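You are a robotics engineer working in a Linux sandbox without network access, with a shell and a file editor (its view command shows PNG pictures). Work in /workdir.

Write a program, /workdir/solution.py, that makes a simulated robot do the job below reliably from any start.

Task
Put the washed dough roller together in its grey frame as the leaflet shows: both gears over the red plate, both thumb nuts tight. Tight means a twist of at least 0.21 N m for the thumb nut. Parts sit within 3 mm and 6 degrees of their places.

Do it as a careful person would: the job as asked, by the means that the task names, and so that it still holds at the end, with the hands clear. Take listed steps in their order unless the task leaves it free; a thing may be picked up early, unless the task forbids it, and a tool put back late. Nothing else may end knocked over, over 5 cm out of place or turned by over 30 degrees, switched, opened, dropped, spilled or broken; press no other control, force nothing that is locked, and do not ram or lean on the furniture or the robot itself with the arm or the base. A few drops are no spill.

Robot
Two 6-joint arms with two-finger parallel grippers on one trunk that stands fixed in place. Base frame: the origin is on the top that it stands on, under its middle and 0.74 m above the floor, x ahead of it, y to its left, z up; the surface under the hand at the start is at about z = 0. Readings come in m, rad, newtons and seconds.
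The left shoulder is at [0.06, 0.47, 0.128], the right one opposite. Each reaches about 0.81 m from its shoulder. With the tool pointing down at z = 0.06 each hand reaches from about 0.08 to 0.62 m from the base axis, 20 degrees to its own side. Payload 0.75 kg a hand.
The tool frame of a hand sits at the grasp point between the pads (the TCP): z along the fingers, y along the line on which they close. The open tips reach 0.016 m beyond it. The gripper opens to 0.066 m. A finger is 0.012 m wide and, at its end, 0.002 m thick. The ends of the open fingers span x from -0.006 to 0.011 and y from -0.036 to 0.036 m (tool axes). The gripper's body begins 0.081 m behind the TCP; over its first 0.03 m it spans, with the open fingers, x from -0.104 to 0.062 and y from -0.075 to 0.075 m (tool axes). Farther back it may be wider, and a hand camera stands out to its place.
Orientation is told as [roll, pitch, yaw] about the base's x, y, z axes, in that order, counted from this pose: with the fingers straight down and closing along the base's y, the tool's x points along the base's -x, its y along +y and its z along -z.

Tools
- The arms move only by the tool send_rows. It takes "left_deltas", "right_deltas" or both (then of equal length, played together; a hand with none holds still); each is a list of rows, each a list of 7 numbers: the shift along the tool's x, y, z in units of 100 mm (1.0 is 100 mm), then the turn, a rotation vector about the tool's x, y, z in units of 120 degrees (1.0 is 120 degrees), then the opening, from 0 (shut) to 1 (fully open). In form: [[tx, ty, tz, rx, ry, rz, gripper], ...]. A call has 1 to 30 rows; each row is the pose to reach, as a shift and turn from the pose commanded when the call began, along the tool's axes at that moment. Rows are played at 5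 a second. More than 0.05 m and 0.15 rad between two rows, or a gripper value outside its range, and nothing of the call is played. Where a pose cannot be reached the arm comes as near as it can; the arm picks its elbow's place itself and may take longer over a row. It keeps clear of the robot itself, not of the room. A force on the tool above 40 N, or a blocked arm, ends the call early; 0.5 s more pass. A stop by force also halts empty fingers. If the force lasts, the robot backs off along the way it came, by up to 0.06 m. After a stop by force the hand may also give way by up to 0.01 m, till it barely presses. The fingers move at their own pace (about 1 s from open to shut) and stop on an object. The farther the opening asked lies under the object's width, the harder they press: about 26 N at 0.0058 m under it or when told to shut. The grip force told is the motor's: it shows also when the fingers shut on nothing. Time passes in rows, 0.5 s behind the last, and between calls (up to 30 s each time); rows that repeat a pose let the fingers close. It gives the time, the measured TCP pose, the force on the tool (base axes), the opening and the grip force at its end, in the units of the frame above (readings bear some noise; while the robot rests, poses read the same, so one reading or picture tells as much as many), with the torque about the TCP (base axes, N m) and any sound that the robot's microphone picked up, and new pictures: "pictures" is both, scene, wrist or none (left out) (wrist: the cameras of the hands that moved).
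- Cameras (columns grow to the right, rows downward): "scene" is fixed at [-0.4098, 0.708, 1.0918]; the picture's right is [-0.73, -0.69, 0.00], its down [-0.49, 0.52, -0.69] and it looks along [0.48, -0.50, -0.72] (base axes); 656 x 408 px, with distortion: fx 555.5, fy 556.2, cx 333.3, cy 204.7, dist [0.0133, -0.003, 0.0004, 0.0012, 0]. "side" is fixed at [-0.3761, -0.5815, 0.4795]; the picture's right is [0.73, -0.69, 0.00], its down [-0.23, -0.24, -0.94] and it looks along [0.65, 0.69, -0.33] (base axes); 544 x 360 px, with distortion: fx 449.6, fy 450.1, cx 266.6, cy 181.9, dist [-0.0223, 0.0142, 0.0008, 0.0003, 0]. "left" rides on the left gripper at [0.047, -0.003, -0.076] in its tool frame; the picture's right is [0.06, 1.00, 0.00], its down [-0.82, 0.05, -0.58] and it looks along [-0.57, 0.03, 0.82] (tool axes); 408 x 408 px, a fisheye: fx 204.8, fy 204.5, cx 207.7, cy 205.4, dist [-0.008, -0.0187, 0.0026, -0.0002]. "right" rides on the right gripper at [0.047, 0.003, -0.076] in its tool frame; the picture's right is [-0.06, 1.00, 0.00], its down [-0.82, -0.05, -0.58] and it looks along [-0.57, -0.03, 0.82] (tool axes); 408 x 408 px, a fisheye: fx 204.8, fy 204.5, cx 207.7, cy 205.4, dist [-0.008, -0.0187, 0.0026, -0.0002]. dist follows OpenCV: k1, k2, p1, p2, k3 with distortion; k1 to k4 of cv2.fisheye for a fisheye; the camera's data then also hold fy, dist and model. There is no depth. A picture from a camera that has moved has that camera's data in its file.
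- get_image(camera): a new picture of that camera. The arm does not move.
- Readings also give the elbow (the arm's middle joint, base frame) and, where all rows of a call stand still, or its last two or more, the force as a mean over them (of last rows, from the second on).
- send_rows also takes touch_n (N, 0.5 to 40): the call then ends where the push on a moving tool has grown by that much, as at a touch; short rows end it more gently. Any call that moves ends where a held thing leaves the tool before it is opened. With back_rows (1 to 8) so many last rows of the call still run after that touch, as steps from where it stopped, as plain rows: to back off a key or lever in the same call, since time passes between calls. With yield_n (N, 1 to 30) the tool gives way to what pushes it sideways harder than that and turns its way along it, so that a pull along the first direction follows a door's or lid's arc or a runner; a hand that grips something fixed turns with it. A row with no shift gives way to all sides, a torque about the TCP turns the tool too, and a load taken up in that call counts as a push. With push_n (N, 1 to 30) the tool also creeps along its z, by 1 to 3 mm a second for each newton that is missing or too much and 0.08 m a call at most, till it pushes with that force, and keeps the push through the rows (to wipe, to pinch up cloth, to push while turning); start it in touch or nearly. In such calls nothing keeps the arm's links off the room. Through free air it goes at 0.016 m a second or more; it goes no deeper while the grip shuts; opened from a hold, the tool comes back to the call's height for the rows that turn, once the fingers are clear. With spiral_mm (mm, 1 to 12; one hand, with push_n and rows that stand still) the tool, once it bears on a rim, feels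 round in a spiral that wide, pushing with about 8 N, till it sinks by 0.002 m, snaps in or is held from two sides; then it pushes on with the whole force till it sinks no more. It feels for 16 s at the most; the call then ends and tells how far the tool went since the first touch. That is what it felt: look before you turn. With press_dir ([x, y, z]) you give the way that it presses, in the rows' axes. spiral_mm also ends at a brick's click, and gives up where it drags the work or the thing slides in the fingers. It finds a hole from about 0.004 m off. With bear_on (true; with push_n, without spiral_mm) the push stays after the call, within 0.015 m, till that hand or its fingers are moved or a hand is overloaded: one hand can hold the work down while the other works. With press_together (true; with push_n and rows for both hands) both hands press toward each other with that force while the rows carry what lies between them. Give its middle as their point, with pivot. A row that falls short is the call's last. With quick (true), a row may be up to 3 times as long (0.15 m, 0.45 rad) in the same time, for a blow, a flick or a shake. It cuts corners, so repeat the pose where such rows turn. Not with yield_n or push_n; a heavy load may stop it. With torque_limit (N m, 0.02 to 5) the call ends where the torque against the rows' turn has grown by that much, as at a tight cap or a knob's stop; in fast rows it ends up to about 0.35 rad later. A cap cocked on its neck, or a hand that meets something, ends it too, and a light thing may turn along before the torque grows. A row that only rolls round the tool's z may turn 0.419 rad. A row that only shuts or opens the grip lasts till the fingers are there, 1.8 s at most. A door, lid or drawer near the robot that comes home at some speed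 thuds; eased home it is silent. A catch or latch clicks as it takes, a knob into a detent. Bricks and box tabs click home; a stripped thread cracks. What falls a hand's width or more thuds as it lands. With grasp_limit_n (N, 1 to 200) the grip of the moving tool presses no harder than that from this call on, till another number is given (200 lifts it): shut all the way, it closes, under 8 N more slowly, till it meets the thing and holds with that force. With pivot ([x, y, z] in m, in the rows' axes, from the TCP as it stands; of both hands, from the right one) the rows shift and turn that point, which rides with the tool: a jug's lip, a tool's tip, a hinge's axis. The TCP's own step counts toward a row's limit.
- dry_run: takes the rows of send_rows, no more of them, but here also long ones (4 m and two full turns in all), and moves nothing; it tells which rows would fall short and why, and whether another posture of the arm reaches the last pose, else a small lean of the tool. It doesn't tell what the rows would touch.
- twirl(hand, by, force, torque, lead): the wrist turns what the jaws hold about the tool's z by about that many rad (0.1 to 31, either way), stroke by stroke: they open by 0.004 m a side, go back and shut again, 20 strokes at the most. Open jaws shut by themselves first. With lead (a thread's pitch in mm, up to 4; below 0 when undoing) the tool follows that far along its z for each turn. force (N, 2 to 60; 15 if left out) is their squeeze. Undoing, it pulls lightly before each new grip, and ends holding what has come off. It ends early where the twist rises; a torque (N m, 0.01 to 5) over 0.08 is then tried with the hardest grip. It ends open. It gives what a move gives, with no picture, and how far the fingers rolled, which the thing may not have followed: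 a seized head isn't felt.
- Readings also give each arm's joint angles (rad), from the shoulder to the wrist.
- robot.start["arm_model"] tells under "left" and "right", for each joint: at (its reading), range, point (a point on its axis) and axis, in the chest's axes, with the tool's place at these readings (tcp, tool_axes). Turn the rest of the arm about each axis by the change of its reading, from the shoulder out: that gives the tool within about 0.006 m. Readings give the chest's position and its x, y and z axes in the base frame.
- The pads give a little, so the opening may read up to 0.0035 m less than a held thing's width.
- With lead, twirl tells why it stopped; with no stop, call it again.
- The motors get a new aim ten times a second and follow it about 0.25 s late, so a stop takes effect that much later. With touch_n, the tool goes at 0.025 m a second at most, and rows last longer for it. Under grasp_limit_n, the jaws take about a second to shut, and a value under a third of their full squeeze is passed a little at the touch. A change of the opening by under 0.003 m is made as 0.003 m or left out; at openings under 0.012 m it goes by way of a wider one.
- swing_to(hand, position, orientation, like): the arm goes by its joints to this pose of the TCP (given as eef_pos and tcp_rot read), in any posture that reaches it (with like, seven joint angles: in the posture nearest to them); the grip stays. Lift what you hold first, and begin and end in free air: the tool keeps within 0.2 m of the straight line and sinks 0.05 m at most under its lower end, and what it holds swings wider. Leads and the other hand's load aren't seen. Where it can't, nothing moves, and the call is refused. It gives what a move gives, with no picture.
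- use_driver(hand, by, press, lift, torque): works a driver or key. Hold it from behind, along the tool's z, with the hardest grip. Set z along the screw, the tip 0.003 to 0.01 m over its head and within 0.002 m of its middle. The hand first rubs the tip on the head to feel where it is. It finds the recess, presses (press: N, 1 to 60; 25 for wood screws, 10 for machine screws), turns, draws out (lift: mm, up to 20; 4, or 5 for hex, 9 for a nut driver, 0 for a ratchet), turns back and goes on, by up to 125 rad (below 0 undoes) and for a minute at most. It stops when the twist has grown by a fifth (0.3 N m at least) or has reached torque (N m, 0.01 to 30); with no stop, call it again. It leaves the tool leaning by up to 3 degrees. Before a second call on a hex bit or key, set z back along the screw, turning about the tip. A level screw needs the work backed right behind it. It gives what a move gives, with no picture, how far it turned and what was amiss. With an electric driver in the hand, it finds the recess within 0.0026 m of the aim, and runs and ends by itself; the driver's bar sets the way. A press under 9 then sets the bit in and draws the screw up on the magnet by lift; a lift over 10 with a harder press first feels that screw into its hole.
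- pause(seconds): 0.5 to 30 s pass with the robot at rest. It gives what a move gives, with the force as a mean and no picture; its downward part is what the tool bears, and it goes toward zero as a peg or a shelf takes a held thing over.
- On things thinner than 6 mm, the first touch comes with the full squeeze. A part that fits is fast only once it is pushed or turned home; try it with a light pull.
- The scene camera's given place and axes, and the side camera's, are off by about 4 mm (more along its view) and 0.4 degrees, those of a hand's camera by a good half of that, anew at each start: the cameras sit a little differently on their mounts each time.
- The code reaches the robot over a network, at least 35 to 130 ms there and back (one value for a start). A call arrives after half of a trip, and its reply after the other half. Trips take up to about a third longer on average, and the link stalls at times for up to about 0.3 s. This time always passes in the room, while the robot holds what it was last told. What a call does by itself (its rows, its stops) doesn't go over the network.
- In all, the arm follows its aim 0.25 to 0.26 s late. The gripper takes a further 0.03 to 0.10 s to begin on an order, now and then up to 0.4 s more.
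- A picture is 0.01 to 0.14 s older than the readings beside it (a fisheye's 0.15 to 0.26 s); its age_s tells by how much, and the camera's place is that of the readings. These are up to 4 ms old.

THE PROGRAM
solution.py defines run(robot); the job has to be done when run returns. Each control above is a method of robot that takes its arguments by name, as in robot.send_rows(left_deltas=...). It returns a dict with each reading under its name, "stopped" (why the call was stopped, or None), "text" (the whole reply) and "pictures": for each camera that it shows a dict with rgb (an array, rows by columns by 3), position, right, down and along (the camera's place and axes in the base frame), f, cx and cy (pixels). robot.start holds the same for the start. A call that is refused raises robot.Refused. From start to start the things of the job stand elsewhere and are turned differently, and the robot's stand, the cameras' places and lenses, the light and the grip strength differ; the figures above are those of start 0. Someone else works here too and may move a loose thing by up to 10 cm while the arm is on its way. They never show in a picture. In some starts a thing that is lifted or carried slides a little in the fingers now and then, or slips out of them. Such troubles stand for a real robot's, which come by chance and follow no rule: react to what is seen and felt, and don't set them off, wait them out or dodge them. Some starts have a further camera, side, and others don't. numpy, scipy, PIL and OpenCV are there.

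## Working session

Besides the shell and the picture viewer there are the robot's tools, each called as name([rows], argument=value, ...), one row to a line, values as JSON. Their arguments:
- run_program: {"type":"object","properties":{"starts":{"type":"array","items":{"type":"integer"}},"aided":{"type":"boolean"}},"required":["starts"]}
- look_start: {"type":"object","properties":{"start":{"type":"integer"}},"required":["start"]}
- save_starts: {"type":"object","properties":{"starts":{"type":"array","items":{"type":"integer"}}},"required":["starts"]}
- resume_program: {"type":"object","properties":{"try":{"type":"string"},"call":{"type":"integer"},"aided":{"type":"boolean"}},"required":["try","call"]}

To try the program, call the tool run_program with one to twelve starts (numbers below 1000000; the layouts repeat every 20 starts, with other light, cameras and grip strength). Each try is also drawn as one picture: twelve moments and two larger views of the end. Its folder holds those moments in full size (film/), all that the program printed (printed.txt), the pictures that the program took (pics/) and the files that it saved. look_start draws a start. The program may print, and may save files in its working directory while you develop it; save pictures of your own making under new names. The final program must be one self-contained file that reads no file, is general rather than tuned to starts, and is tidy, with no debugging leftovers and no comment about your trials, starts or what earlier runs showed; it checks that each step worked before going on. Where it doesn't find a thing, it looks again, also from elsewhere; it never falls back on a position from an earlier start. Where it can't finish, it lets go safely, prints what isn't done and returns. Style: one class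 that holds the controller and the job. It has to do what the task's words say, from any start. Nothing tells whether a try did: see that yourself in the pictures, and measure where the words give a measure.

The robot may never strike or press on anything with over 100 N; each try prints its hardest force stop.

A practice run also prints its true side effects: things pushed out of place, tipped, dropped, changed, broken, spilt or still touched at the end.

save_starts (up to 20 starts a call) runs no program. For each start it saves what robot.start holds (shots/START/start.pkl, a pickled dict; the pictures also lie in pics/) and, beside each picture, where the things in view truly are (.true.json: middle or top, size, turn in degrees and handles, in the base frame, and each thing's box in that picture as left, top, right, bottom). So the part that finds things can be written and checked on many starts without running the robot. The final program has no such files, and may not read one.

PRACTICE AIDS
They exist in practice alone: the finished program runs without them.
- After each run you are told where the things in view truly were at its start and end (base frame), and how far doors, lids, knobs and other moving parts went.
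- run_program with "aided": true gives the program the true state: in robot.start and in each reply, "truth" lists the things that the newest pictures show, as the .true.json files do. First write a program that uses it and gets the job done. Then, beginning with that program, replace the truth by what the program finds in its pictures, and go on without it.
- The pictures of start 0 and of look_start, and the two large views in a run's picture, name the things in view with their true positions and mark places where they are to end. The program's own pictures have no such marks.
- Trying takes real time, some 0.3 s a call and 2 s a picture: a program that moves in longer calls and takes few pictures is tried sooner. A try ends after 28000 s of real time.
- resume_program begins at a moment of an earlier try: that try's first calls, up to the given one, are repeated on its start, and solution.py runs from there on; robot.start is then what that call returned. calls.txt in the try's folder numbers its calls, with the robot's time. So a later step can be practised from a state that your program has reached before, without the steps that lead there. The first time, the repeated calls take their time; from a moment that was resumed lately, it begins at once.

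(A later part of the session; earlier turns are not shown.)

```bash
cd /workdir; cat src/f_track.py src/g_plan.py
```

```text
    # ------------------------------------------------------------ keeping track of the loose parts

    def wanting(self, kind):
        return len(self.free_seats(kind))

    def all_seen(self, kind, score=0.0):
        """Whether as many loose parts of a kind are known, with more than a score, as are still wanted."""
        return sum(part.kind is kind and part.score > score for part in self.loose) >= self.wanting(kind)

    def unlist(self, part):
        self.loose = [other for other in self.loose if other is not part]
        self.seated = [other for other in self.seated if other is not part]

    def free_seats(self, kind):
        return [seat for seat in kind.seats if not any(part.seat is seat for part in self.seated)]

    def notice(self, view, far=0.42, sought=None):
        """Brings the list of loose parts up to date with a picture. Returns the pose of the part sought."""
        eye, seen, doubted = view.pose[:3, 3], None, []
        for part in list(self.loose):
            span, hiders = norm(part.pose[:3, 3] - eye), self.scenery(part)
            if part is sought or (span < far and not part.aloft
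                                  and visible_edges(view, part.kind.shape, part.pose, hiders)[1] > 0.7):
                unsure = part is sought and part.kind.name in self.tumbled and part.kind.handwheel is None
                found = (refind_either_way if unsure else refind)(view, part.kind, part.pose, hiders)
                fits = found.score > GOOD_MATCH or part is sought and found.quality > 0.65
                if not fits and (part is sought or found.area > 60 and found.filled < 0.3 and found.quality < 0.55):
                    log('  unlist', part.kind.name, part.pose[:2, 3] / MM, round(found.quality, 2), round(found.filled, 2), round(found.score, 2))  #D
                    self.unlist(part)
                elif part is sought or span < part.span + 0.03:
                    part.score = max(found.score, GOOD_MATCH)
                    if fits:
                        part.pose, part.span = grounded(view, part.kind.shape, found), span
                    if part is sought:
                        seen = found.pose
                    elif part.score < SURE_MATCH:
                        doubted.append(part)
        for colour in ('brass', 'green', 'blue', 'black'):
            known = [(shape, pose) for shape, pose in self.scenery(*doubted) if shape is not REST]
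            for area, pixel in blobs(colour_masks(view)[colour] & ~widened(silhouette(view, known), 2)):
                place = at_height(view, pixel, 0.015)
                if norm(place - eye) < far and clearance(place[None], self.bounds()) > 0:
                    self.add_part(view, colour, area, pixel, self.scenery(*doubted))
        rollers = [part.pose for part in self.loose if part.kind.handwheel is not None and part.pose[2, 3] > 0.029]
        if len(rollers) == 2 and abs(norm(rollers[0][:3, 3] - rollers[1][:3, 3]) - 0.09) < 0.01:
            middle = between(*rollers, 0.5)
            self.rest = rigid(middle[:3, 3] * [1, 1, 0], Z * np.arctan2(middle[1, 0], middle[0, 0]))
        snap('notice', view, [(part.kind.shape, part.pose) for part in self.loose], self.fixtures())  #D
        return seen

    def add_part(self, view, colour, area, pixel, hiders):
        """Lists the part that a patch of colour turns out to be."""
        matches = [(identify(view, kind, area, pixel, hiders, [kind.laid] + kind.rests * (kind.name in self.tumbled)),
                    kind) for kind in STEPS if kind.colour == colour and self.wanting(kind)]
        matches = [(found, kind) for found, kind in matches if found and found.score > GOOD_MATCH and found.shown > 0.6]
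        if matches:
            found, kind = max(matches, key=lambda pair: pair[0].score)
            self.enlist(Bunch(kind=kind, pose=grounded(view, kind.shape, found), score=found.score, aloft=False,
                              span=norm(found.pose[:3, 3] - view.pose[:3, 3])))

    def enlist(self, part):
        """Lists a loose part in place of poorer finds at its spot, unless it can't be there."""
        skin = apply(part.pose, part.kind.skin)
        rivals = [other for other in self.loose if norm(middle_of(other) - middle_of(part)) < 15 * MM
                  or clearance(skin, [(other.kind.body, other.pose)]) < -1.4 * MM]
        if has_room(part.kind, part.pose, self.fixtures()) and all(
                other.score < part.score or other.kind is part.kind and other.span > part.span + 0.03
                for other in rivals):
            for other in rivals:
                self.unlist(other)
            self.loose.append(part)

    def look_from(self, arm, x, y, z, yaw, pitch):
        """The view from one of an arm's looking places, or None if the hand can't go there."""
        tool = hand_pose([x, y * arm.outward, z], -arm.outward * yaw * DEG, pitch * DEG)
        if strain(arm, tool) < np.inf and clearance(apply(tool, hand_points(arm.width)), self.obstacles()) > 0.025:
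            self.travel(arm, tool)
            return self.look(arm)
        return None

    def vantages(self, part, handy, pitches=(-15, 0, 15, 30)):
        """Arms and tool poses from which a part and its height show well, best first."""
        shape, hiders, things = part.kind.shape, self.scenery(part), self.obstacles()
        middle, ranking = middle_of(part), []
        for arm, yaw, pitch in itertools.product(self.arms, range(0, 360, 45), pitches):
            for span in (0.14, 0.18, 0.23, 0.29):
                tool = hand_pose(middle, yaw * DEG, pitch * DEG)
                tool[:3, 3] -= apply(tool @ arm.mount, Z * span) - middle
                cost = strain(arm, tool) + 20 * (arm is not handy)
                if cost < 32 and clearance(apply(tool, hand_points(FULL_OPENING)[::2]), things) > 0.014:
                    view = Bunch(pose=tool @ arm.mount, fingers=[], **arm.lens)
                    index, share = visible_edges(view, shape, part.pose, hiders, 80)
                    points = apply(part.pose, shape.points[index])
                    pixels, normals = edge_pixels(view, points, shape.along[index] @ part.pose[:3, :3].T)
                    shifts = ((project(view, points + Z * MM) - pixels) * normals).sum(1)
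                    ranking.append((share ** 2 * (shifts @ shifts) / (len(index) + 1) / (1 + cost / 20), arm, tool))
                    break
        return [entry[1:] for entry in sorted(ranking, key=lambda entry: -entry[0])]

    def stray_spots(self, kind, views):
        """Where a part could lie and the views show its colour, with nothing known to account for that."""
        parts = self.loose + self.seated
        known = [(part.kind.patch, part.pose) for part in parts if part.kind.colour == kind.colour]
        known += [(LEAFLET_STAND, self.leaflet)] + [(REST, self.rest)] * (kind.colour in ('brass', 'black'))
        if kind.colour == 'black':
            known += [(HANDWHEEL, part.pose) for part in parts if part.kind.handwheel] + [(FRAME_WALLS, self.frame)]
        known = [thing for thing in known if thing[1] is not None]
        spots = coloured_spots(views, kind.colour, self.scenery() + self.bounds(), known)
        return [spot for spot in spots if min(norm((spot - arm.shoulder)[:2]) for arm in self.arms) > 0.125
                and clearance(spot[None], self.scenery(), spot[2]) < kind.shape.radius + 0.01]

    def inspect(self, kind, spot):
        """Looks from several sides at a spot that shows a part's colour, and lists the part if it is there."""
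        part, views = Bunch(kind=kind, pose=rigid(spot - kind.shape.centre), span=0.0), []
        for arm, tool in self.vantages(part, min(self.arms, key=lambda arm: arm.parked), (-25, -10, 5)):
            sight = unit(apply(tool, arm.mount[:3, 3]) - spot)
            if len(views) < 5 and all(sight @ unit(view.pose[:3, 3] - spot) < np.cos(25 * DEG) for view in views):
                self.travel(arm, tool)
                views.append(self.square_up(self.look(arm)))
        if len(views) < 2:
            return
        spot = next((other for other in self.stray_spots(kind, views) if norm(other - spot) < 0.04), spot)
        part.score, part.pose = locate(views, kind, spot, self.scenery())
        log('! inspect', kind.name, spot / MM, len(views), round(part.score, 2), part.pose is not None and (middle_of(part) / MM, part.pose[2, :3]))  #D
        for k, view in enumerate(views): snap('inspect', view, [(kind.shape, part.pose)] * (part.pose is not None), self.scenery(), k + 1 - len(views))  #D
        if part.score > GOOD_MATCH:
            if kind.handwheel is not None:
                part.pose = part.pose @ turn(X, np.arctan2(-part.pose[2, 1], part.pose[2, 2]))
            part.aloft = clearance(apply(part.pose, kind.skin) * [1, 1, 0] + Z * 4 * MM, [(FRAME, self.frame)]) < 0
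            self.enlist(part)
            self.adopt(part)

    def adopt(self, part):
        """Counts a part as set in if it has dropped right into a free seat."""
        for seat, alike in itertools.product(self.free_seats(part.kind), part.kind.alike):
            if not part.kind.pitch and is_home(twist(inverse(self.frame @ seat @ alike) @ part.pose)):
                log('! adopted', part.kind.name)  #D
                self.unlist(part)
                part.way = min(self.ways_to_seat(part.kind, seat).values(), key=lambda way: way.cost)
                part.pose, part.seat = self.frame @ seat, seat
                return self.seated.append(part)
        return None

    def square_up(self, view):
        """Corrects the place of a view by the frame, if that shows in it."""
        shift = self.frame @ inverse(self.frame_in(view, self.scenery()))
        view.pose, view.fingers = shift @ view.pose, [(shape, shift @ pose) for shape, pose in view.fingers]
        return view

    def search(self, kind):
        """Looks for the parts of a kind, keeping well above the frame if a large one may have fallen on it."""
        arms = sorted(self.arms, key=lambda arm: arm.parked)
        self.park(arms[0])
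        self.shrouded = bool(kind.name in self.tumbled and kind.shape.radius > 0.05)
        self.look_over(kind, arms)
        self.shrouded = False

    def look_over(self, kind, arms):
        """Looks over the table and the frame again, until all parts of a kind that are wanted have been seen."""
        self.loose, views, tried = [part for part in self.loose if part.kind is not kind], [], []
        for arm in arms:
            for place in FIRST_LOOKS + LATER_LOOKS + OUTER_LOOKS:
                view = self.look_from(arm, *place)
                if view is not None:
                    views.append(self.square_up(view))
                    self.notice(view)
                if self.all_seen(kind, SURE_MATCH):
                    return
            checkpoint(self, 'search', (kind, len(views)))  #D
            for spot in self.stray_spots(kind, views)[:4]:
                if not self.all_seen(kind, GOOD_MATCH) and all(norm(spot - other) > 0.015 for other in tried):
                    tried.append(spot)
                    self.inspect(kind, spot)
            if self.all_seen(kind, GOOD_MATCH):
                return

    def survey(self):
        """Calibrates both arms on the frame and lists all that lies on the table."""
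        if self.frame is not None: return  #D
        for arm in self.arms:
            views = []
            for place in FIRST_LOOKS + LATER_LOOKS:
                view = self.look_from(arm, *place) if self.leaflet is not None or place[0] < 0.3 else None
                if view is None:
                    continue
                self.sight_frame(arm, view)
                if sum(sighting.arm is arm for sighting in self.sightings) < 3:
                    views.append(view)
                    continue
                if self.leaflet is None:
                    for earlier in views:
                        earlier.pose = true_camera(arm, earlier.q, arm.errors)
                    self.find_leaflet(views + [view])
                self.notice(view)
            if sum(sighting.arm is arm for sighting in self.sightings) < 3:
                raise RuntimeError('the frame was not found')
        report_survey(self)  #D

    # ------------------------------------------------------------ planning

    def choices(self, kind, allowed=lambda grasp: True):
        return {(arm.name, index): Bunch(arm=arm, grasp=grasp)
                for arm in self.arms for index, grasp in enumerate(kind.grasps) if allowed(grasp)}

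    def ways_to_hold(self, kind, pose, things, among, rise=LOOK_HEIGHT, drops=(0.0,)):
        """For each choice of arm and grasp that suits a part at a pose: its cost, the part's turn and its drop."""
        ways = {}
        for key, choice in among.items():
            arm, grasp = choice.arm, choice.grasp
            for count, alike in enumerate(kind.alike):
                tool = pose @ alike @ grasp.tool
                if tool[2, 2] > -np.cos(61 * DEG):
                    continue
                cost = (max(strain(arm, tool), strain(arm, raised(tool, rise))) + kind.lean_cost * count
                        + 5 * (1 + tool[2, 2]))
                for drop, room in itertools.product(drops, (JAW_ROOM, JAW_ROOM / 2)):
                    least = ways[key].cost if key in ways else np.inf
                    total = cost + drop / (4 * MM) + 3 * (room < JAW_ROOM)
                    if total < least:
                        total += crowding(raised(tool, drop), min(grasp.width + room, FULL_OPENING), things)
                    if total < least:
                        ways[key] = Bunch(arm=arm, grasp=grasp, cost=total, alike=alike, drop=drop, room=room)
        return ways

    def ways_to_seat(self, kind, seat):
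        return self.ways_to_hold(kind, self.frame @ seat, self.fixtures() + self.bounds(),
                                 self.choices(kind, lambda grasp: grasp.seats), kind.hover, kind.drops)

    def way_out(self, part, tool, opening, rise, things, carried):
        """Shifts by which a hand at a part gets out and up, aside first if need be; None if there is no way."""
        hand, skin = apply(tool, hand_points(opening)), apply(part.pose, part.kind.skin)
        checks = [(hand, things + [(part.kind.body, part.pose)], 0.5 * MM)]
        checks += [(skin, things, min(clearance(skin, things), 0) - 1.5 * MM)] * carried
        asides = [-tool[:3, 2]] + [unit(side * self.frame[:3, k] + Z / 4) for side in (1, -1) for k in (0, 1)]
        for step in [Z * 5 * MM] + [aside * length for length in (0.012, 0.03, 0.06) for aside in asides]:
            corners = [0 * Z, step, step + Z * max(rise - step[2], 0)]
            shifts = np.vstack([np.linspace(a, b, int(norm(b - a) / 0.008) + 2) for a, b in zip(corners, corners[1:])])
            if all(clearance(points + shift, others, 2 * MM) > least
                   for shift in shifts for points, others, least in checks):
                return corners[1:] if norm(step) < 6 * MM else [unit(step) * 5 * MM] + corners[1:]
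        return None

    def rate_pinch(self, part, tool, opening, things):
        """A way to take a part with the tool at a pose, costed by all that speaks against it; None if it is none."""
        kind, local = part.kind, inverse(part.pose) @ tool
        met = bite(kind, local, opening) if 0.013 < opening <= FULL_OPENING else None
        if met is None:
            return None
        arm = min(self.arms, key=lambda arm: strain(arm, tool))
        gap = min(clearance(apply(tool, hand_points(opening)), things, 3 * MM), apply(tool, PINCH)[2] - 3 * MM)
        lever = norm((apply(tool, PINCH) - middle_of(part))[:2]) * (0.1 + kind.mass)
        cost = 25 + met.flaw + (0.15 * abs(met.middle) + 0.6 * lever - 3 * gap) / MM + strain(arm, tool) / 5
        centred = local @ rigid(Y * met.middle)
        return Bunch(arm=arm, grasp=Bunch(tool=centred, width=met.width, cost=0.0), cost=cost, tool=tool, gap=gap,
                     alike=local @ inverse(centred), room=opening - met.width)

    def improvise(self, part, things):
        """Ways to take a part that lies awkwardly, found by climbing from random pinches on its top."""
        random, skin, ways = self.random, apply(part.pose, part.kind.skin), []
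        things = things + [(part.kind.body, part.pose)]
        for point in random.choice(skin[skin[:, 2] > np.percentile(skin[:, 2], 35)], 15000):
            tool = (hand_pose(point - Z * 4 * MM, random.uniform(0, 2 * np.pi))
                    @ rigid(rotvec=random.normal(0, (0.15, 0.4, 0))) @ rigid(-PINCH))
            met = bite(part.kind, inverse(part.pose) @ tool, random.uniform(0.013, 0.1))
            if met and met.flaw < random.uniform(1, 8):
                ways.append(self.rate_pinch(part, tool @ rigid(Y * met.middle), met.width + 10 * MM, things))
        for size in np.geomspace(1, 0.2, 14):
            ways = sorted(filter(None, ways), key=lambda way: way.cost)[:int(60 * size)]
            for k in list(range(len(ways))) * 12:
                step = random.normal(0, size, 7) * [2 * MM, MM, MM, 3 * DEG, 3 * DEG, 3 * DEG, 1.5 * MM]
                way = self.rate_pinch(part, ways[k].tool @ about(rigid(PINCH), rigid(step[:3], step[3:6])),
                                      ways[k].grasp.width + ways[k].room + step[6], things)
                if way and way.cost < ways[k].cost:
                    ways[k] = way
        log('  improvised', [(round(way.cost), round(way.gap / MM, 1), round(way.grasp.width / MM)) for way in ways[:4]])  #D
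        return {(way.arm.name, -1 - k): way for k, way in enumerate(ways) if way.gap > 0.6 * MM}

    def with_way_out(self, part, ways, things):
        """Those of the ways to hold a part by which it can be drawn out, each with its path."""
        for way in ways.values():
            tool, opening = part.pose @ way.alike @ way.grasp.tool, min(way.grasp.width + way.room, FULL_OPENING)
            way.path = self.way_out(part, tool, opening, clear_rise(part), things, True)
            way.cost += strain(way.arm, rigid(way.path[-1]) @ tool) + 2 * (len(way.path) - 2) if way.path else np.inf
        return {key: way for key, way in ways.items() if way.cost < np.inf}

    def ways_to_take(self, part, *without):
        """The ways to hold a loose part where it lies, each with its way out."""
        things = self.obstacles(part, *without)
        ways = self.ways_to_hold(part.kind, part.pose, things, self.choices(part.kind))
        if ways and stands_free(part):
            for way in ways.values():
                way.path = straight_up()
            return ways
        ways = self.with_way_out(part, ways, things)
        if len(ways) < 3:
            ways.update(self.with_way_out(part, self.improvise(part, things), things))
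        return ways

    def best_pair(self, picks, places):
        """The cheapest grasp that serves at both ends of a move."""
        plans = [Bunch(pick=picks[key], place=places[key], spot=None,
                       cost=picks[key].cost + places[key].cost + picks[key].grasp.cost)
                 for key in picks if key in places]
        return min(plans, key=lambda plan: plan.cost, default=None)

    def free_spots(self, part, rests):
        """For places on the table, handiest first, the poses in which a part has room there."""
        things, used = self.obstacles(part) + self.barred, []
        poses = [pose for rest in rests for pose in headings(part.kind, rest, 30)]
        spots = [np.array([x, y, 0]) for x in np.arange(0.1, 0.5, 0.02) for y in np.arange(-0.36, 0.37, 0.02)]
        room = [clearance(spot + cylinder(20, 5, 30) * MM, things, 0.07) for spot in spots]
        remote = [max(norm(spot[:2] - arm.shoulder[:2]) for arm in self.arms) for spot in spots]
        for k in np.argsort(np.subtract(remote, np.multiply(room, 3))):
            if room[k] > 0.012 and all(norm(spots[k] - spot) > 0.05 for spot in used):
                placed = [rigid(spots[k] - apply(pose, part.kind.shape.centre) * [1, 1, 0]) @ pose for pose in poses]
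                placed = [pose for pose in placed if clearance(apply(pose, part.kind.skin[::2]), things) > 0.014]
                if placed:
                    used.append(spots[k])
                    yield placed

    def awkwardness(self, kind, pose, ways):
        """The cost of a pose from which a part can't go to its seat: its slant, and the trouble of righting it."""
        righting = [way.cost + 10 * (1 + way.grasp.tool[2, 2]) for way in ways.values() if from_above(way.grasp)]
        return 30 + 30 * slant(kind, pose) + min(righting + [30]) * (slant(kind, pose) > 0.5)

    def relay(self, part, picks, places):
        """A move to a spot from which the part can go straight to its seat, or where it lies less awkwardly."""
        kind, things, best, awry = part.kind, self.obstacles(part), None, slant(part.kind, part.pose)
        now = np.inf if part.aloft else self.awkwardness(kind, part.pose, picks)
        rests = [rest for rest in kind.rests if part.aloft or slant(kind, rest) < awry + 0.5]
        among = {**picks, **places, **self.choices(kind, lambda grasp: awry > 0.5 and from_above(grasp))}
        for count, poses in enumerate(itertools.islice(self.free_spots(part, rests), 14)):
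            if best and count >= (3 if best.cost < 18 + 30 * awry else 7):
                break
            for pose in poses:
                plan = self.best_pair(picks, self.ways_to_hold(kind, pose, things, picks))
                if plan and (best is None or plan.cost < best.cost):
                    there = self.ways_to_hold(kind, pose, things, among)
                    onward, then = self.best_pair(there, places), self.awkwardness(kind, pose, there)
                    plan.spot, plan.cost = pose, plan.cost + (min(onward.cost, then) if onward else then)
                    if (onward or then < now - 8) and (best is None or plan.cost < best.cost):
                        best = plan
        return best

    def bring_near(self, part, picks):
        """A move to a spot where more grasps suit a part than where it lies."""
        kind, things, every, plans = part.kind, self.obstacles(part), self.choices(part.kind), []
        now = len(self.ways_to_hold(kind, part.pose, things, every))
        for poses in itertools.islice(self.free_spots(part, kind.rests), 8):
            for pose in poses if len(plans) < 12 else ():
                plan = self.best_pair(picks, self.ways_to_hold(kind, pose, things, picks))
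                if plan:
                    plan.spot, plan.gain = pose, len(self.ways_to_hold(kind, pose, things, every)) - now
                    plans += [plan] * (plan.gain > 0)
        return max(plans, key=lambda plan: plan.gain - plan.cost, default=None)

    def make_room(self, part):
        """A move that takes away a neighbour which keeps the hands from a part."""
        for other in sorted(self.loose, key=lambda other: norm(other.pose[:3, 3] - part.pose[:3, 3]))[1:5]:
            if self.ways_to_take(part, other):
                picks = self.ways_to_take(other)
                plan = self.relay(other, picks, picks)
                if plan:
                    plan.part = other
                    log('PLAN room', other.kind.name, other.pose[:3, 3] / MM, 'via', plan.spot[:2, 3] / MM)  #D
                    return plan
        return None

    def plan(self, kind):
        """The next move for a kind of part: straight to a seat if that is easy, else to a better spot."""
        seats = self.free_seats(kind)
        parts = sorted((part for part in self.loose if part.kind is kind), key=lambda part: -part.score)[:len(seats)]
        parts = [part for part in parts if part.aloft] or parts
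        picks, places = [self.ways_to_take(part) for part in parts], [self.ways_to_seat(kind, seat) for seat in seats]
        direct = {(p, s): self.best_pair(picks[p], places[s]) for p in range(len(parts)) for s in range(len(seats))}
        costs = {key: min(plan.cost, 60) if plan else 60 for key, plan in direct.items()}
        for p, s in sorted(costs, key=lambda key: (costs[key] + costs.get((1 - key[0], 1 - key[1]), 0), costs[key])):
            plan = direct[p, s]
            if costs[p, s] > 24 and picks[p]:
                other = self.relay(parts[p], picks[p], places[s])
                if not plan or other and other.cost + 10 < plan.cost:
                    plan = other or self.bring_near(parts[p], picks[p])
            if plan:
                plan.part, plan.seat = parts[p], seats[s]
                log('PLAN', kind.name, plan.pick.arm.name, 'from', parts[p].pose[:3, 3] / MM, 'to', seats[s][:2, 3] / MM, 'via', None if plan.spot is None else (plan.spot[:2, 3] / MM, plan.spot[2, :3]), 'cost %.1f=%.1f+%.1f+%.1f' % (plan.cost, plan.pick.cost, plan.place.cost, plan.pick.grasp.cost), 'tilt', round(np.degrees(np.arccos(min(1, -(parts[p].pose @ plan.pick.alike @ plan.pick.grasp.tool)[2, 2])))), 'drop', plan.place.drop / MM)  #D
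                return plan
        log('NO PLAN', kind.name, len(parts), [len(p) for p in picks], [len(p) for p in places])  #D
        return next(filter(None, (self.make_room(part) for part, ways in zip(parts, picks) if not ways)), None)
```

```bash
cd /workdir; cat src/h_act.py
```

```text
    # ------------------------------------------------------------ picking up and putting down

    def see_held(self, arm, view, hiders):
        """Measures how the part lies in the hand, where it may have slid."""
        kind, pinch = arm.part.kind, arm.tool @ rigid(PINCH)
        pose = arm.tool @ arm.held
        found = match(view, kind, pose, HELD_SLACK, hiders, pinch, spreads=(3, 2.5, 2, 1.5, 1.2, 1, 0.8, 0.8))
        slides = [about(pinch, rigid([x * MM, 0, z * MM], Y * tilt * DEG)) @ pose
                  for x in range(-9, 10, 3) for z in range(-3, 16, 3) for tilt in range(-36, 37, 6)]
        unslid = found
        for count, (_, guess, _) in enumerate(rank(view, kind.shape, slides, hiders, blur=2, alike=True)[:20]):
            if count == 3 and found is unslid and found.quality > 0.65:
                break
            other = match(view, kind, guess, HELD_SLACK, hiders, pinch, spreads=(4, 3, 2, 1.5, 1.2, 1, 0.8, 0.8))
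            if other.quality > max(found.quality, unslid.quality + 0.04):
                found = other
        found.motion = found.pose @ inverse(pose)  #D
        log('  held', round(found.quality, 2), round(found.filled, 2), round(found.shown, 2), twist(inverse(pinch) @ found.motion @ pinch) / ([MM] * 3 + [DEG] * 3), 'w', arm.width / MM)  #D
        snap('held', view, [(kind.shape, found.pose)])  #D
        if found.quality > 0.45:
            arm.held = inverse(arm.tool) @ found.pose
        return found.quality > 0.45

    def creep(self, arm, goal):
        """Goes straight to a pose in short steps, and gives up where the hand is held back."""
        start, count = arm.tool, int(norm((goal - arm.tool)[:3, 3]) / 0.01) + 1
        for k in range(count):
            pose = between(start, goal, (k + 1) / count)
            if not self.line(arm, pose, free=False) or norm(self.miss(arm, pose, PINCH)[:3]) > 6 * MM:
                return False
        return True

    def come_in(self, arm, goal, path, tight):
        """Brings the open hand to a grasp by a path of shifts. Tells whether it got there."""
        slack, over = [1.5 * MM] * 2 + [1.2 * MM] + [1.5 * DEG] * 3, rigid(0.8 * path[-1] + 0.2 * path[-2]) @ goal
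        if self.line(arm, over):
            if tight:
                slack = np.multiply(slack, 0.6)
                self.settle(arm, over, PINCH, slack)
            if all((self.creep if tight else self.line)(arm, rigid(shift) @ goal) for shift in path[-2::-1]):
                self.settle(arm, goal, PINCH, slack, 5, free=not tight)
        return norm(self.miss(arm, goal, PINCH)[:3]) < 5 * MM

    def grip(self, part, way, pose, path):
        """Comes in on a part at a pose and shuts the jaws on it. Tells whether they hold it."""
        arm, grasp = way.arm, way.grasp
        goal = pose @ way.alike @ grasp.tool
        arm.grip = min(1.0, (grasp.width + way.room) / FULL_OPENING)
        if self.come_in(arm, goal, path, part.aloft or way.room < JAW_ROOM / 2):
            self.set_jaws(arm, 0)
            log('  gripped', arm.width / MM, self.miss(arm, goal, PINCH) / ([MM] * 3 + [DEG] * 3))  #D
            if 0.5 * grasp.width < arm.width and -6 * MM < arm.width - grasp.width < (3 + 3 * part.aloft) * MM:
                self.unlist(part)
                shift = (inverse(arm.tool) @ goal)[:3, 3] * [1, 0, 1]
                arm.part, arm.grasp, arm.held = part, grasp, rigid(shift) @ inverse(grasp.tool)
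                return True
            self.set_jaws(arm, max(arm.width, grasp.width) + way.room)
        log('! no grip', self.miss(arm, goal, PINCH) / ([MM] * 3 + [DEG] * 3))  #D
        self.back_out(arm, path, free=False)
        return False

    def back_out(self, arm, path, free=True):
        start = arm.tool
        for shift in path[1:]:
            self.line(arm, rigid(shift) @ start, free=free)

    def close_look(self, part, way):
        """Goes over a part and tells its pose as seen from there; None if the grasp doesn't suit it any more."""
        arm, opening = way.arm, min(way.grasp.width + way.room, FULL_OPENING)
        arm.grip = 1.0
        for _ in range(3):
            expected = part.pose
            self.travel(arm, rigid(way.path[-1]) @ expected @ way.alike @ way.grasp.tool)
            if part.aloft:
                return self.frame_in(self.look(arm), self.scenery()) @ inverse(self.frame) @ part.pose
            pose = self.notice(self.look(arm), 0.26, part)
            log('  close look', round(part.score, 2), twist(inverse(expected) @ part.pose) / ([MM] * 3 + [DEG] * 3), 'z', pose is not None and round((pose - part.pose)[2, 3] / MM, 1))  #D
            tool = part.pose @ way.alike @ way.grasp.tool
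            if pose is None or strain(arm, tool) + crowding(tool, opening, self.obstacles(part)) == np.inf:
                return None
            if norm((pose - expected)[:3, 3]) < 5 * MM:
                break
        return pose

    def pick_up(self, part, way):
        """Grips a part and lifts it. One that slides to the fingertips is put back."""
        arm, pose = way.arm, self.close_look(part, way)
        if pose is None or not self.grip(part, way, pose, way.path):
            if part.aloft:
                self.unlist(part)
            return False
        self.back_out(arm, way.path, free=not part.aloft)
        self.see_held(arm, self.look(arm), self.scenery())
        if (arm.held @ way.grasp.tool)[2, 3] > 6 * MM and stands_free(part):
            log('! put back')  #D
            self.set_down(arm, part.pose @ way.alike)
            return False
        return True

    def let_go(self, arm, room, path):
        """Opens the jaws a little and draws the hand away."""
        part, arm.part = arm.part, None
        self.set_jaws(arm, arm.width + room + 2 * MM)
        self.back_out(arm, path)
        return part

    def set_down(self, arm, pose):
        """Stands the held part on the table."""
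        self.travel(arm, raised(pose @ inverse(arm.held), LOOK_HEIGHT))
        self.see_held(arm, self.look(arm), self.scenery())
        goal = pose @ inverse(arm.held)
        self.line(arm, raised(goal, 8 * MM))
        self.line(arm, raised(goal, -5 * MM), 3 * MM, free=False)
        log('  set down', self.miss(arm, goal, PINCH) / ([MM] * 3 + [DEG] * 3))  #D
        if self.height(arm, goal) > 8 * MM:
            self.barred.append((arm.part.kind.body, pose))
            self.line(arm, raised(arm.tool, LOOK_HEIGHT))
            return self.put_aside(arm)
        part = arm.part
        part.pose, part.span, part.aloft = arm.tool @ arm.held, 0.3, False
        path = self.way_out(part, arm.tool, arm.width + JAW_ROOM, LOOK_HEIGHT, self.obstacles(), False)
        self.let_go(arm, JAW_ROOM, path or straight_up())
        part.pose = pose
        if part.kind.handwheel is not None or pose[2, 2] < 0.9:
            self.tumbled.add(part.kind.name)
        return self.loose.append(part)

    def can_set_down(self, arm, pose, most=np.inf):
        tool = pose @ inverse(arm.held)
        return strain(arm, raised(tool, LOOK_HEIGHT)) + crowding(tool, arm.width + JAW_ROOM, self.obstacles()) < most

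    def put_aside(self, arm):
        """Stands the held part on any free spot that the hand can reach as it holds it."""
        kind = arm.part.kind
        for poses in itertools.islice(self.free_spots(arm.part, kind.rests), 30):
            for pose in (pose @ alike for pose in poses for alike in kind.alike):
                if self.can_set_down(arm, pose, 15):
                    return self.set_down(arm, pose)
        raise RuntimeError('there is no room to put the %s down' % kind.name)

    # ------------------------------------------------------------ setting in

    def frame_in(self, view, hiders):
        """The frame's pose as a picture shows it."""
        found = self.fit_frame(view, self.frame, [thing for thing in hiders if thing[0] is not FRAME])
        log('  frame', round(found.quality, 2), round(found.shown, 2), twist(inverse(self.frame) @ found.pose) / ([MM] * 3 + [DEG] * 3))  #D
        return found.pose if found.quality > 0.45 else self.frame

    def aim_at_seat(self, arm, seat):
        """The tool pose that seats the held part, from one picture of both the part and the frame."""
        view = self.look(arm)
        self.see_held(arm, view, self.fixtures())
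        frame = self.frame_in(view, self.scenery() + [(arm.part.kind.body, arm.tool @ arm.held)])
        snap('seat', view, [(FRAME, frame), (arm.part.kind.shape, arm.tool @ arm.held)], self.scenery())  #D
        return frame @ seat @ inverse(arm.held)

    def height(self, arm, goal):
        """How far the held part is above its seat."""
        return -self.miss(arm, goal, arm.held[:3, 3])[2]

    def can_seat(self, arm, seat):
        """Whether the hand can take the part to its seat the way that the part now lies in it."""
        part, goal = arm.part, self.frame @ seat @ inverse(arm.held)
        lowest = raised(goal, part.way.drop + 2 * MM)
        cost = strain(arm, lowest) + strain(arm, raised(goal, part.kind.entry + 6 * MM))
        return cost + crowding(lowest, arm.width + 4 * MM, self.fixtures() + self.bounds()) < np.inf

    def enter(self, arm, seat):
        """Brings the held part into the mouth of its seat. Returns the seating tool pose, or None."""
        kind = arm.part.kind
        for offset in OFFERS:
            goal = self.aim_at_seat(arm, seat)
            offered = rigid(self.frame[:3, :2] @ offset * MM) @ goal
            above = raised(offered, kind.entry + 4 * MM)
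            if not self.can_seat(arm, seat) or not self.line(arm, above):
                break
            self.settle(arm, above, arm.held[:3, 3], [0.6 * MM] * 2 + [2 * MM] + [DEG] * 2 + [0.5 * DEG])
            if norm(self.miss(arm, above, arm.held[:3, 3])[:2]) > 4 * MM:
                break
            self.line(arm, raised(offered, max(kind.entry - 12 * MM, -2 * MM)), 3 * MM, free=False)
            log('  entered', self.miss(arm, goal, arm.held[:3, 3]) / ([MM] * 3 + [DEG] * 3), 'entry', kind.entry / MM)  #D
            if self.height(arm, goal) < (kind.entry - 5 * MM if kind.handwheel is None else kind.entry + 2 * MM):
                return goal
            self.line(arm, raised(goal, kind.entry + 12 * MM), free=False)
        return None

    def press(self, arm, goal, shift):
        """Presses the held part down and sweeps it along the rollers. Returns how far along it has got."""
        def along():
            return -self.miss(arm, goal, arm.held[:3, 3])[:3] @ self.frame[:3, 0]

        sweep = np.linspace(along(), shift, int(abs(shift - along()) / MM) + 2)
        self.follow(arm, [joints_for(arm, rigid(self.frame[:3, 0] * way) @ raised(goal, -3 * MM), arm.q[5])
                          for way in sweep], free=False)
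        log('  pressed', round(shift / MM, 1), self.miss(arm, goal, arm.held[:3, 3]) / ([MM] * 3 + [DEG] * 3), 'F', self.frame[:3, 0] @ arm.force)  #D
        return along()

    def bed_roller(self, arm, goal):
        """Sweeps the held roller until it is caught between its blocks, and eases it to the middle of its play."""
        ends, way = [], -1
        while len(ends) < 3 or len(ends) < 7 and abs(ends[-1] - ends[-2]) > 3.4 * MM:
            for reach in (3.5, 5, 7):
                end = self.press(arm, goal, way * reach * MM)
                if abs(self.frame[:3, 0] @ arm.force) > 28:
                    break
            ends.append(end)
            way = -way
        middle, level = np.mean(ends[-2:]), raised(goal, self.height(arm, goal) + 1.5 * MM)
        for lead in np.arange(-0.5, 6, 0.5) * MM:
            if way * (self.press(arm, level, middle + way * lead) - middle) > -0.3 * MM:
                break

    def lower(self, arm, goal, seat, drop):
        """Takes the held part down its guides, a block leaning away from the roller's collar."""
        outward = np.sign(seat[0, 3])
        if arm.part.kind.entry > 0.02:
            lean = rigid(self.frame[:3, 0] * outward * 1.5 * MM)
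            self.line(arm, lean @ raised(goal, max(drop, 9 * MM)), 8 * MM, free=False)
        for shift in (1.5 * outward, 3, -3) * (not drop):
            self.press(arm, goal, shift * MM)
            if self.height(arm, goal) < 1.6 * MM:
                break

    def wind_back(self, arm, goal):
        """Lets go of the nut, rolls the wrist back to its limit and grips the nut again."""
        goal = goal @ turn(Z, JOINT_LOW[5] - joints_for(arm, goal)[5])
        self.set_jaws(arm, arm.grasp.width + JAW_ROOM)
        astray = norm(self.miss(arm, goal, np.zeros(3))[:2]) > 3 * MM or arm.tool[:3, 2] @ goal[:3, 2] < np.cos(3 * DEG)
        if astray:
            self.line(arm, raised(arm.tool, 20 * MM), free=False)
            self.line(arm, raised(goal, 20 * MM) @ turn(Z, arm.q[5] - JOINT_LOW[5]))
        self.send(arm, [arm.aim + (JOINT_LOW[5] - arm.aim[5]) * ROLL], 0.4)
        if astray:
            self.line(arm, goal)
        self.settle(arm, goal, np.zeros(3), [0.8 * MM] * 2 + [1.3 * MM] + [DEG] * 2 + [5 * DEG], 4)
        self.set_jaws(arm, 0)

    def screw_down(self, arm, goal):
        """Runs the held nut down its stud stroke by stroke, and notes the twist that it took."""
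        nut, height = arm.part, self.height(arm, goal)
        arm.part, nut.twist, rise, strained = None, 0.0, 0.0, 0.0
        slide = arm.held @ arm.grasp.tool
        goal, arm.held = goal @ slide, inverse(arm.grasp.tool)
        if norm(slide[:2, 3]) > 1.5 * MM or angle_of(slide) > 3 * DEG:
            self.wind_back(arm, raised(goal, height))
        while nut.twist < TWIST and strained < 3 and height > -5 * MM:
            if arm.aim[5] > JOINT_HIGH[5] - 0.01 or arm.width < 0.7 * arm.grasp.width or not arm.aim_known:
                self.wind_back(arm, raised(goal, max(height, 0)))
            step = min(JOINT_HIGH[5] - arm.aim[5], 0.06 if rise > 0.05 else 0.3 if height < 3.5 * MM else 1.5)
            if not self.send(arm, [arm.aim + step * ROLL], 0.3) or arm.width < 0.7 * arm.grasp.width:
                strained += 1
                continue
            height -= step * nut.kind.pitch / (2 * np.pi)
            rise = arm.torque - np.median(arm.idle_torques or arm.torque)
            if rise < 0.05:
                arm.idle_torques.append(arm.torque)
            else: log('  rise', round(rise, 3), 'h', round(height / MM, 2), 'w', arm.width / MM, 'q', round(arm.q[5], 2))  #D
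            nut.twist, strained = max(nut.twist, rise), strained + step * (rise > 0.12)
        log('  screwed', round(nut.twist, 3), 'base', round(np.median(arm.idle_torques), 3), 'h', round(height / MM, 2), 'strained', round(strained, 2))  #D
        arm.part = nut

    def work_home(self, arm, goal):
        """Takes the part that has entered its seat all the way in. Tells whether it felt like that."""
        part = arm.part
        if part.kind.pitch:
            self.screw_down(arm, goal)
            return True
        if part.kind.handwheel is not None:
            self.bed_roller(arm, goal)
        else:
            self.lower(arm, goal, part.seat, part.way.drop)
        log('  seated', self.miss(arm, goal, arm.held[:3, 3]) / ([MM] * 3 + [DEG] * 3))  #D
        return self.height(arm, goal) < part.way.drop + 9 * MM

    def leave_seated(self, arm):
        part = self.let_go(arm, arm.part.way.room, straight_up(arm.part.kind.hover - arm.part.way.drop))
        part.pose = self.frame @ part.seat
        self.seated.append(part)

    def rework(self, part, offset):
        """Grips a part again where it sits in the frame, and works it home once more."""
        way, arm = part.way, part.way.arm
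        log('! rework', part.kind.name)  #D
        if offset[2, 3] >= way.drop - 3 * MM:
            self.travel(arm, raised(part.pose @ way.alike @ way.grasp.tool, part.kind.hover))
            seat = self.frame_in(self.look(arm), self.scenery()) @ part.seat
            if self.grip(part, way, seat @ offset, straight_up(part.kind.hover - offset[2, 3])):
                self.work_home(arm, seat @ way.alike @ inverse(arm.held))
                self.leave_seated(arm)

    def measure_seated(self, part):
        """The offset of a part from its seat, as up to three views show it; None if it isn't near there."""
        kind, offsets = part.kind, []
        for arm, tool in self.vantages(part, part.way.arm)[:6:2]:
            arm.grip = 1.0
            self.travel(arm, tool)
            view = self.look(arm)
            frame = self.frame_in(view, self.scenery())
            seat = frame @ part.seat
            hiders = [(shape, frame @ inverse(self.frame) @ pose) for shape, pose in self.scenery(part)]
            ranking = rank(view, kind.shape, [raised(seat, z * MM) for z in range(2, 40, 2)], hiders, alike=True)
            found = max((match(view, kind, pose, SEATED_SLACK, hiders) for _, pose, _ in [(0, seat, 0)] + ranking[:2]),
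                        key=lambda found: found.score)
            log('  check', kind.name, round(found.quality, 2), round(found.filled, 2), round(found.score, 2), round(found.shown, 2), twist(inverse(seat) @ found.pose) / ([MM] * 3 + [DEG] * 3))  #D
            snap('check', view, [(kind.shape, found.pose)], hiders)  #D
            if found.score > 0.4 and found.quality > 0.55:
                offsets.append(twist(inverse(seat) @ found.pose))
                if is_home(offsets[-1], 0.75):
                    return offsets[-1]
        return np.median(offsets, 0) if offsets else None

    def confirm(self, part):
        """Sees that a part is home. If reworking doesn't get it there, it counts as loose again."""
        for attempt in range(3):
            offset = self.measure_seated(part)
            if offset is None:
                self.tumbled.add(part.kind.name)
                log('! absent', part.kind.name)  #D
                return self.unlist(part)
            if is_home(offset) and (not part.kind.pitch or part.twist > TIGHT + TWIST_DOUBT):
                return None
            rollers = [other for other in self.seated if other.kind.handwheel is not None]
            if attempt == 0 and rollers and part.kind is STEPS[2 * len(rollers)] and 3 * MM < offset[2] < 8 * MM:
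                self.rework(rollers[-1], np.eye(4))
            elif attempt < 2:
                self.rework(part, rigid(offset[:3], offset[3:]))
        log('! not home', part.kind.name)  #D
        if part.kind.pitch:
            raise RuntimeError('a thumb nut would not tighten in its place')
        self.unlist(part)
        part.pose, part.span, part.aloft = part.pose @ rigid(offset[:3], offset[3:]), 0.0, True
        return self.loose.append(part)

    def set_in(self, arm, plan):
        """Brings the held part into its seat, lets go and checks it."""
        part, seat, goal = arm.part, plan.seat @ plan.place.alike, None
        part.seat, part.way = plan.seat, plan.place
        if self.can_seat(arm, seat):
            self.travel(arm, raised(self.frame @ seat @ inverse(arm.held), part.kind.hover))
            checkpoint(self, 'set_in', plan)  #D
            if part.kind.handwheel is not None:
                self.line(arm, raised(self.aim_at_seat(arm, seat), part.kind.entry + 12 * MM))
            goal = self.enter(arm, seat)
        if goal is not None:
            if self.work_home(arm, goal):
                self.leave_seated(arm)
                return self.confirm(part)
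            self.line(arm, raised(goal, part.kind.hover), free=False)
        log('! put aside', goal is None, self.can_seat(arm, seat))  #D
        return self.put_aside(arm)

    # ------------------------------------------------------------ the job

    def move(self, plan):
        """Carries out one planned move."""
        arm = plan.pick.arm
        if not self.pick_up(plan.part, plan.pick):
            return
        if plan.spot is None:
            self.set_in(arm, plan)
        elif self.can_set_down(arm, plan.spot @ plan.place.alike):
            self.set_down(arm, plan.spot @ plan.place.alike)
        else:
            self.put_aside(arm)

    def follow_slip(self):
        """Finds the part that has slipped out of a hand."""
        arm = next(arm for arm in self.arms if arm.part)
        kind = arm.part.kind
        log('SLIP', kind.name, (arm.tool @ arm.held)[:3, 3] / MM)  #D
        checkpoint(self, 'slip', None)  #D
        self.tumbled.add(kind.name)
        arm.part, arm.grip, self.shaken = None, 1.0, True
        self.line(arm, raised(arm.tool, 0.02))
        self.notice(self.look(arm))
        if not self.all_seen(kind, SURE_MATCH):
            self.search(kind)

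    def review(self):
        """Checks again the seated parts that a knock could have shifted: the chutes and the topmost ones."""
        names, self.shaken = [CHUTE.name] + [part.kind.name for part in self.seated[-1:]], False
        for part in [part for part in self.seated if part.kind.name in names and not part.kind.pitch]:
            self.confirm(part)

    def advance(self, kind):
        """Makes the next move with a part of a kind, after searching for one if need be."""
        checkpoint(self, 'plan', None)  #D
        for search in range(3):
            plan = self.plan(kind)
            if plan:
                return self.move(plan)
            if search < 2:
                self.search(kind)
                self.tumbled.add(kind.name)
            if not self.wanting(kind):
                return None
        raise RuntimeError('no %s was found that a hand can take' % kind.name)

    def to_do(self):
        return [kind for kind in STEPS if self.wanting(kind)]

    def assemble(self):
        for _ in range(MOST_MOVES):
            try:
                cleared = all(map(self.all_seen, self.to_do()[:1])) and not any(part.aloft for part in self.loose)
                if cleared and (self.shaken or not self.to_do()):
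                    self.review()
                if not self.to_do():
                    return
                self.advance(self.to_do()[0])
            except InterruptedError:
                self.follow_slip()
        raise RuntimeError('the parts would not go in')

    def withdraw(self):
        """Puts down whatever is still held and takes both hands away."""
        for arm in self.arms:
            if arm.part:
                with suppress(RuntimeError, InterruptedError, self.robot.Refused):
                    self.put_aside(arm)
            with suppress(InterruptedError, self.robot.Refused):
                arm.part, arm.grip = None, 1.0
                self.park(arm)

    def run(self):
        try:
            self.survey()
            self.assemble()
        except (RuntimeError, self.robot.Refused) as error:
            print('Not done: %s. Still to set in: %s.' % (error, ', '.join(kind.name for kind in self.to_do())))
            log('GIVE UP', error)  #D
        self.withdraw()


def run(robot):
    Assembler(robot).run()
```

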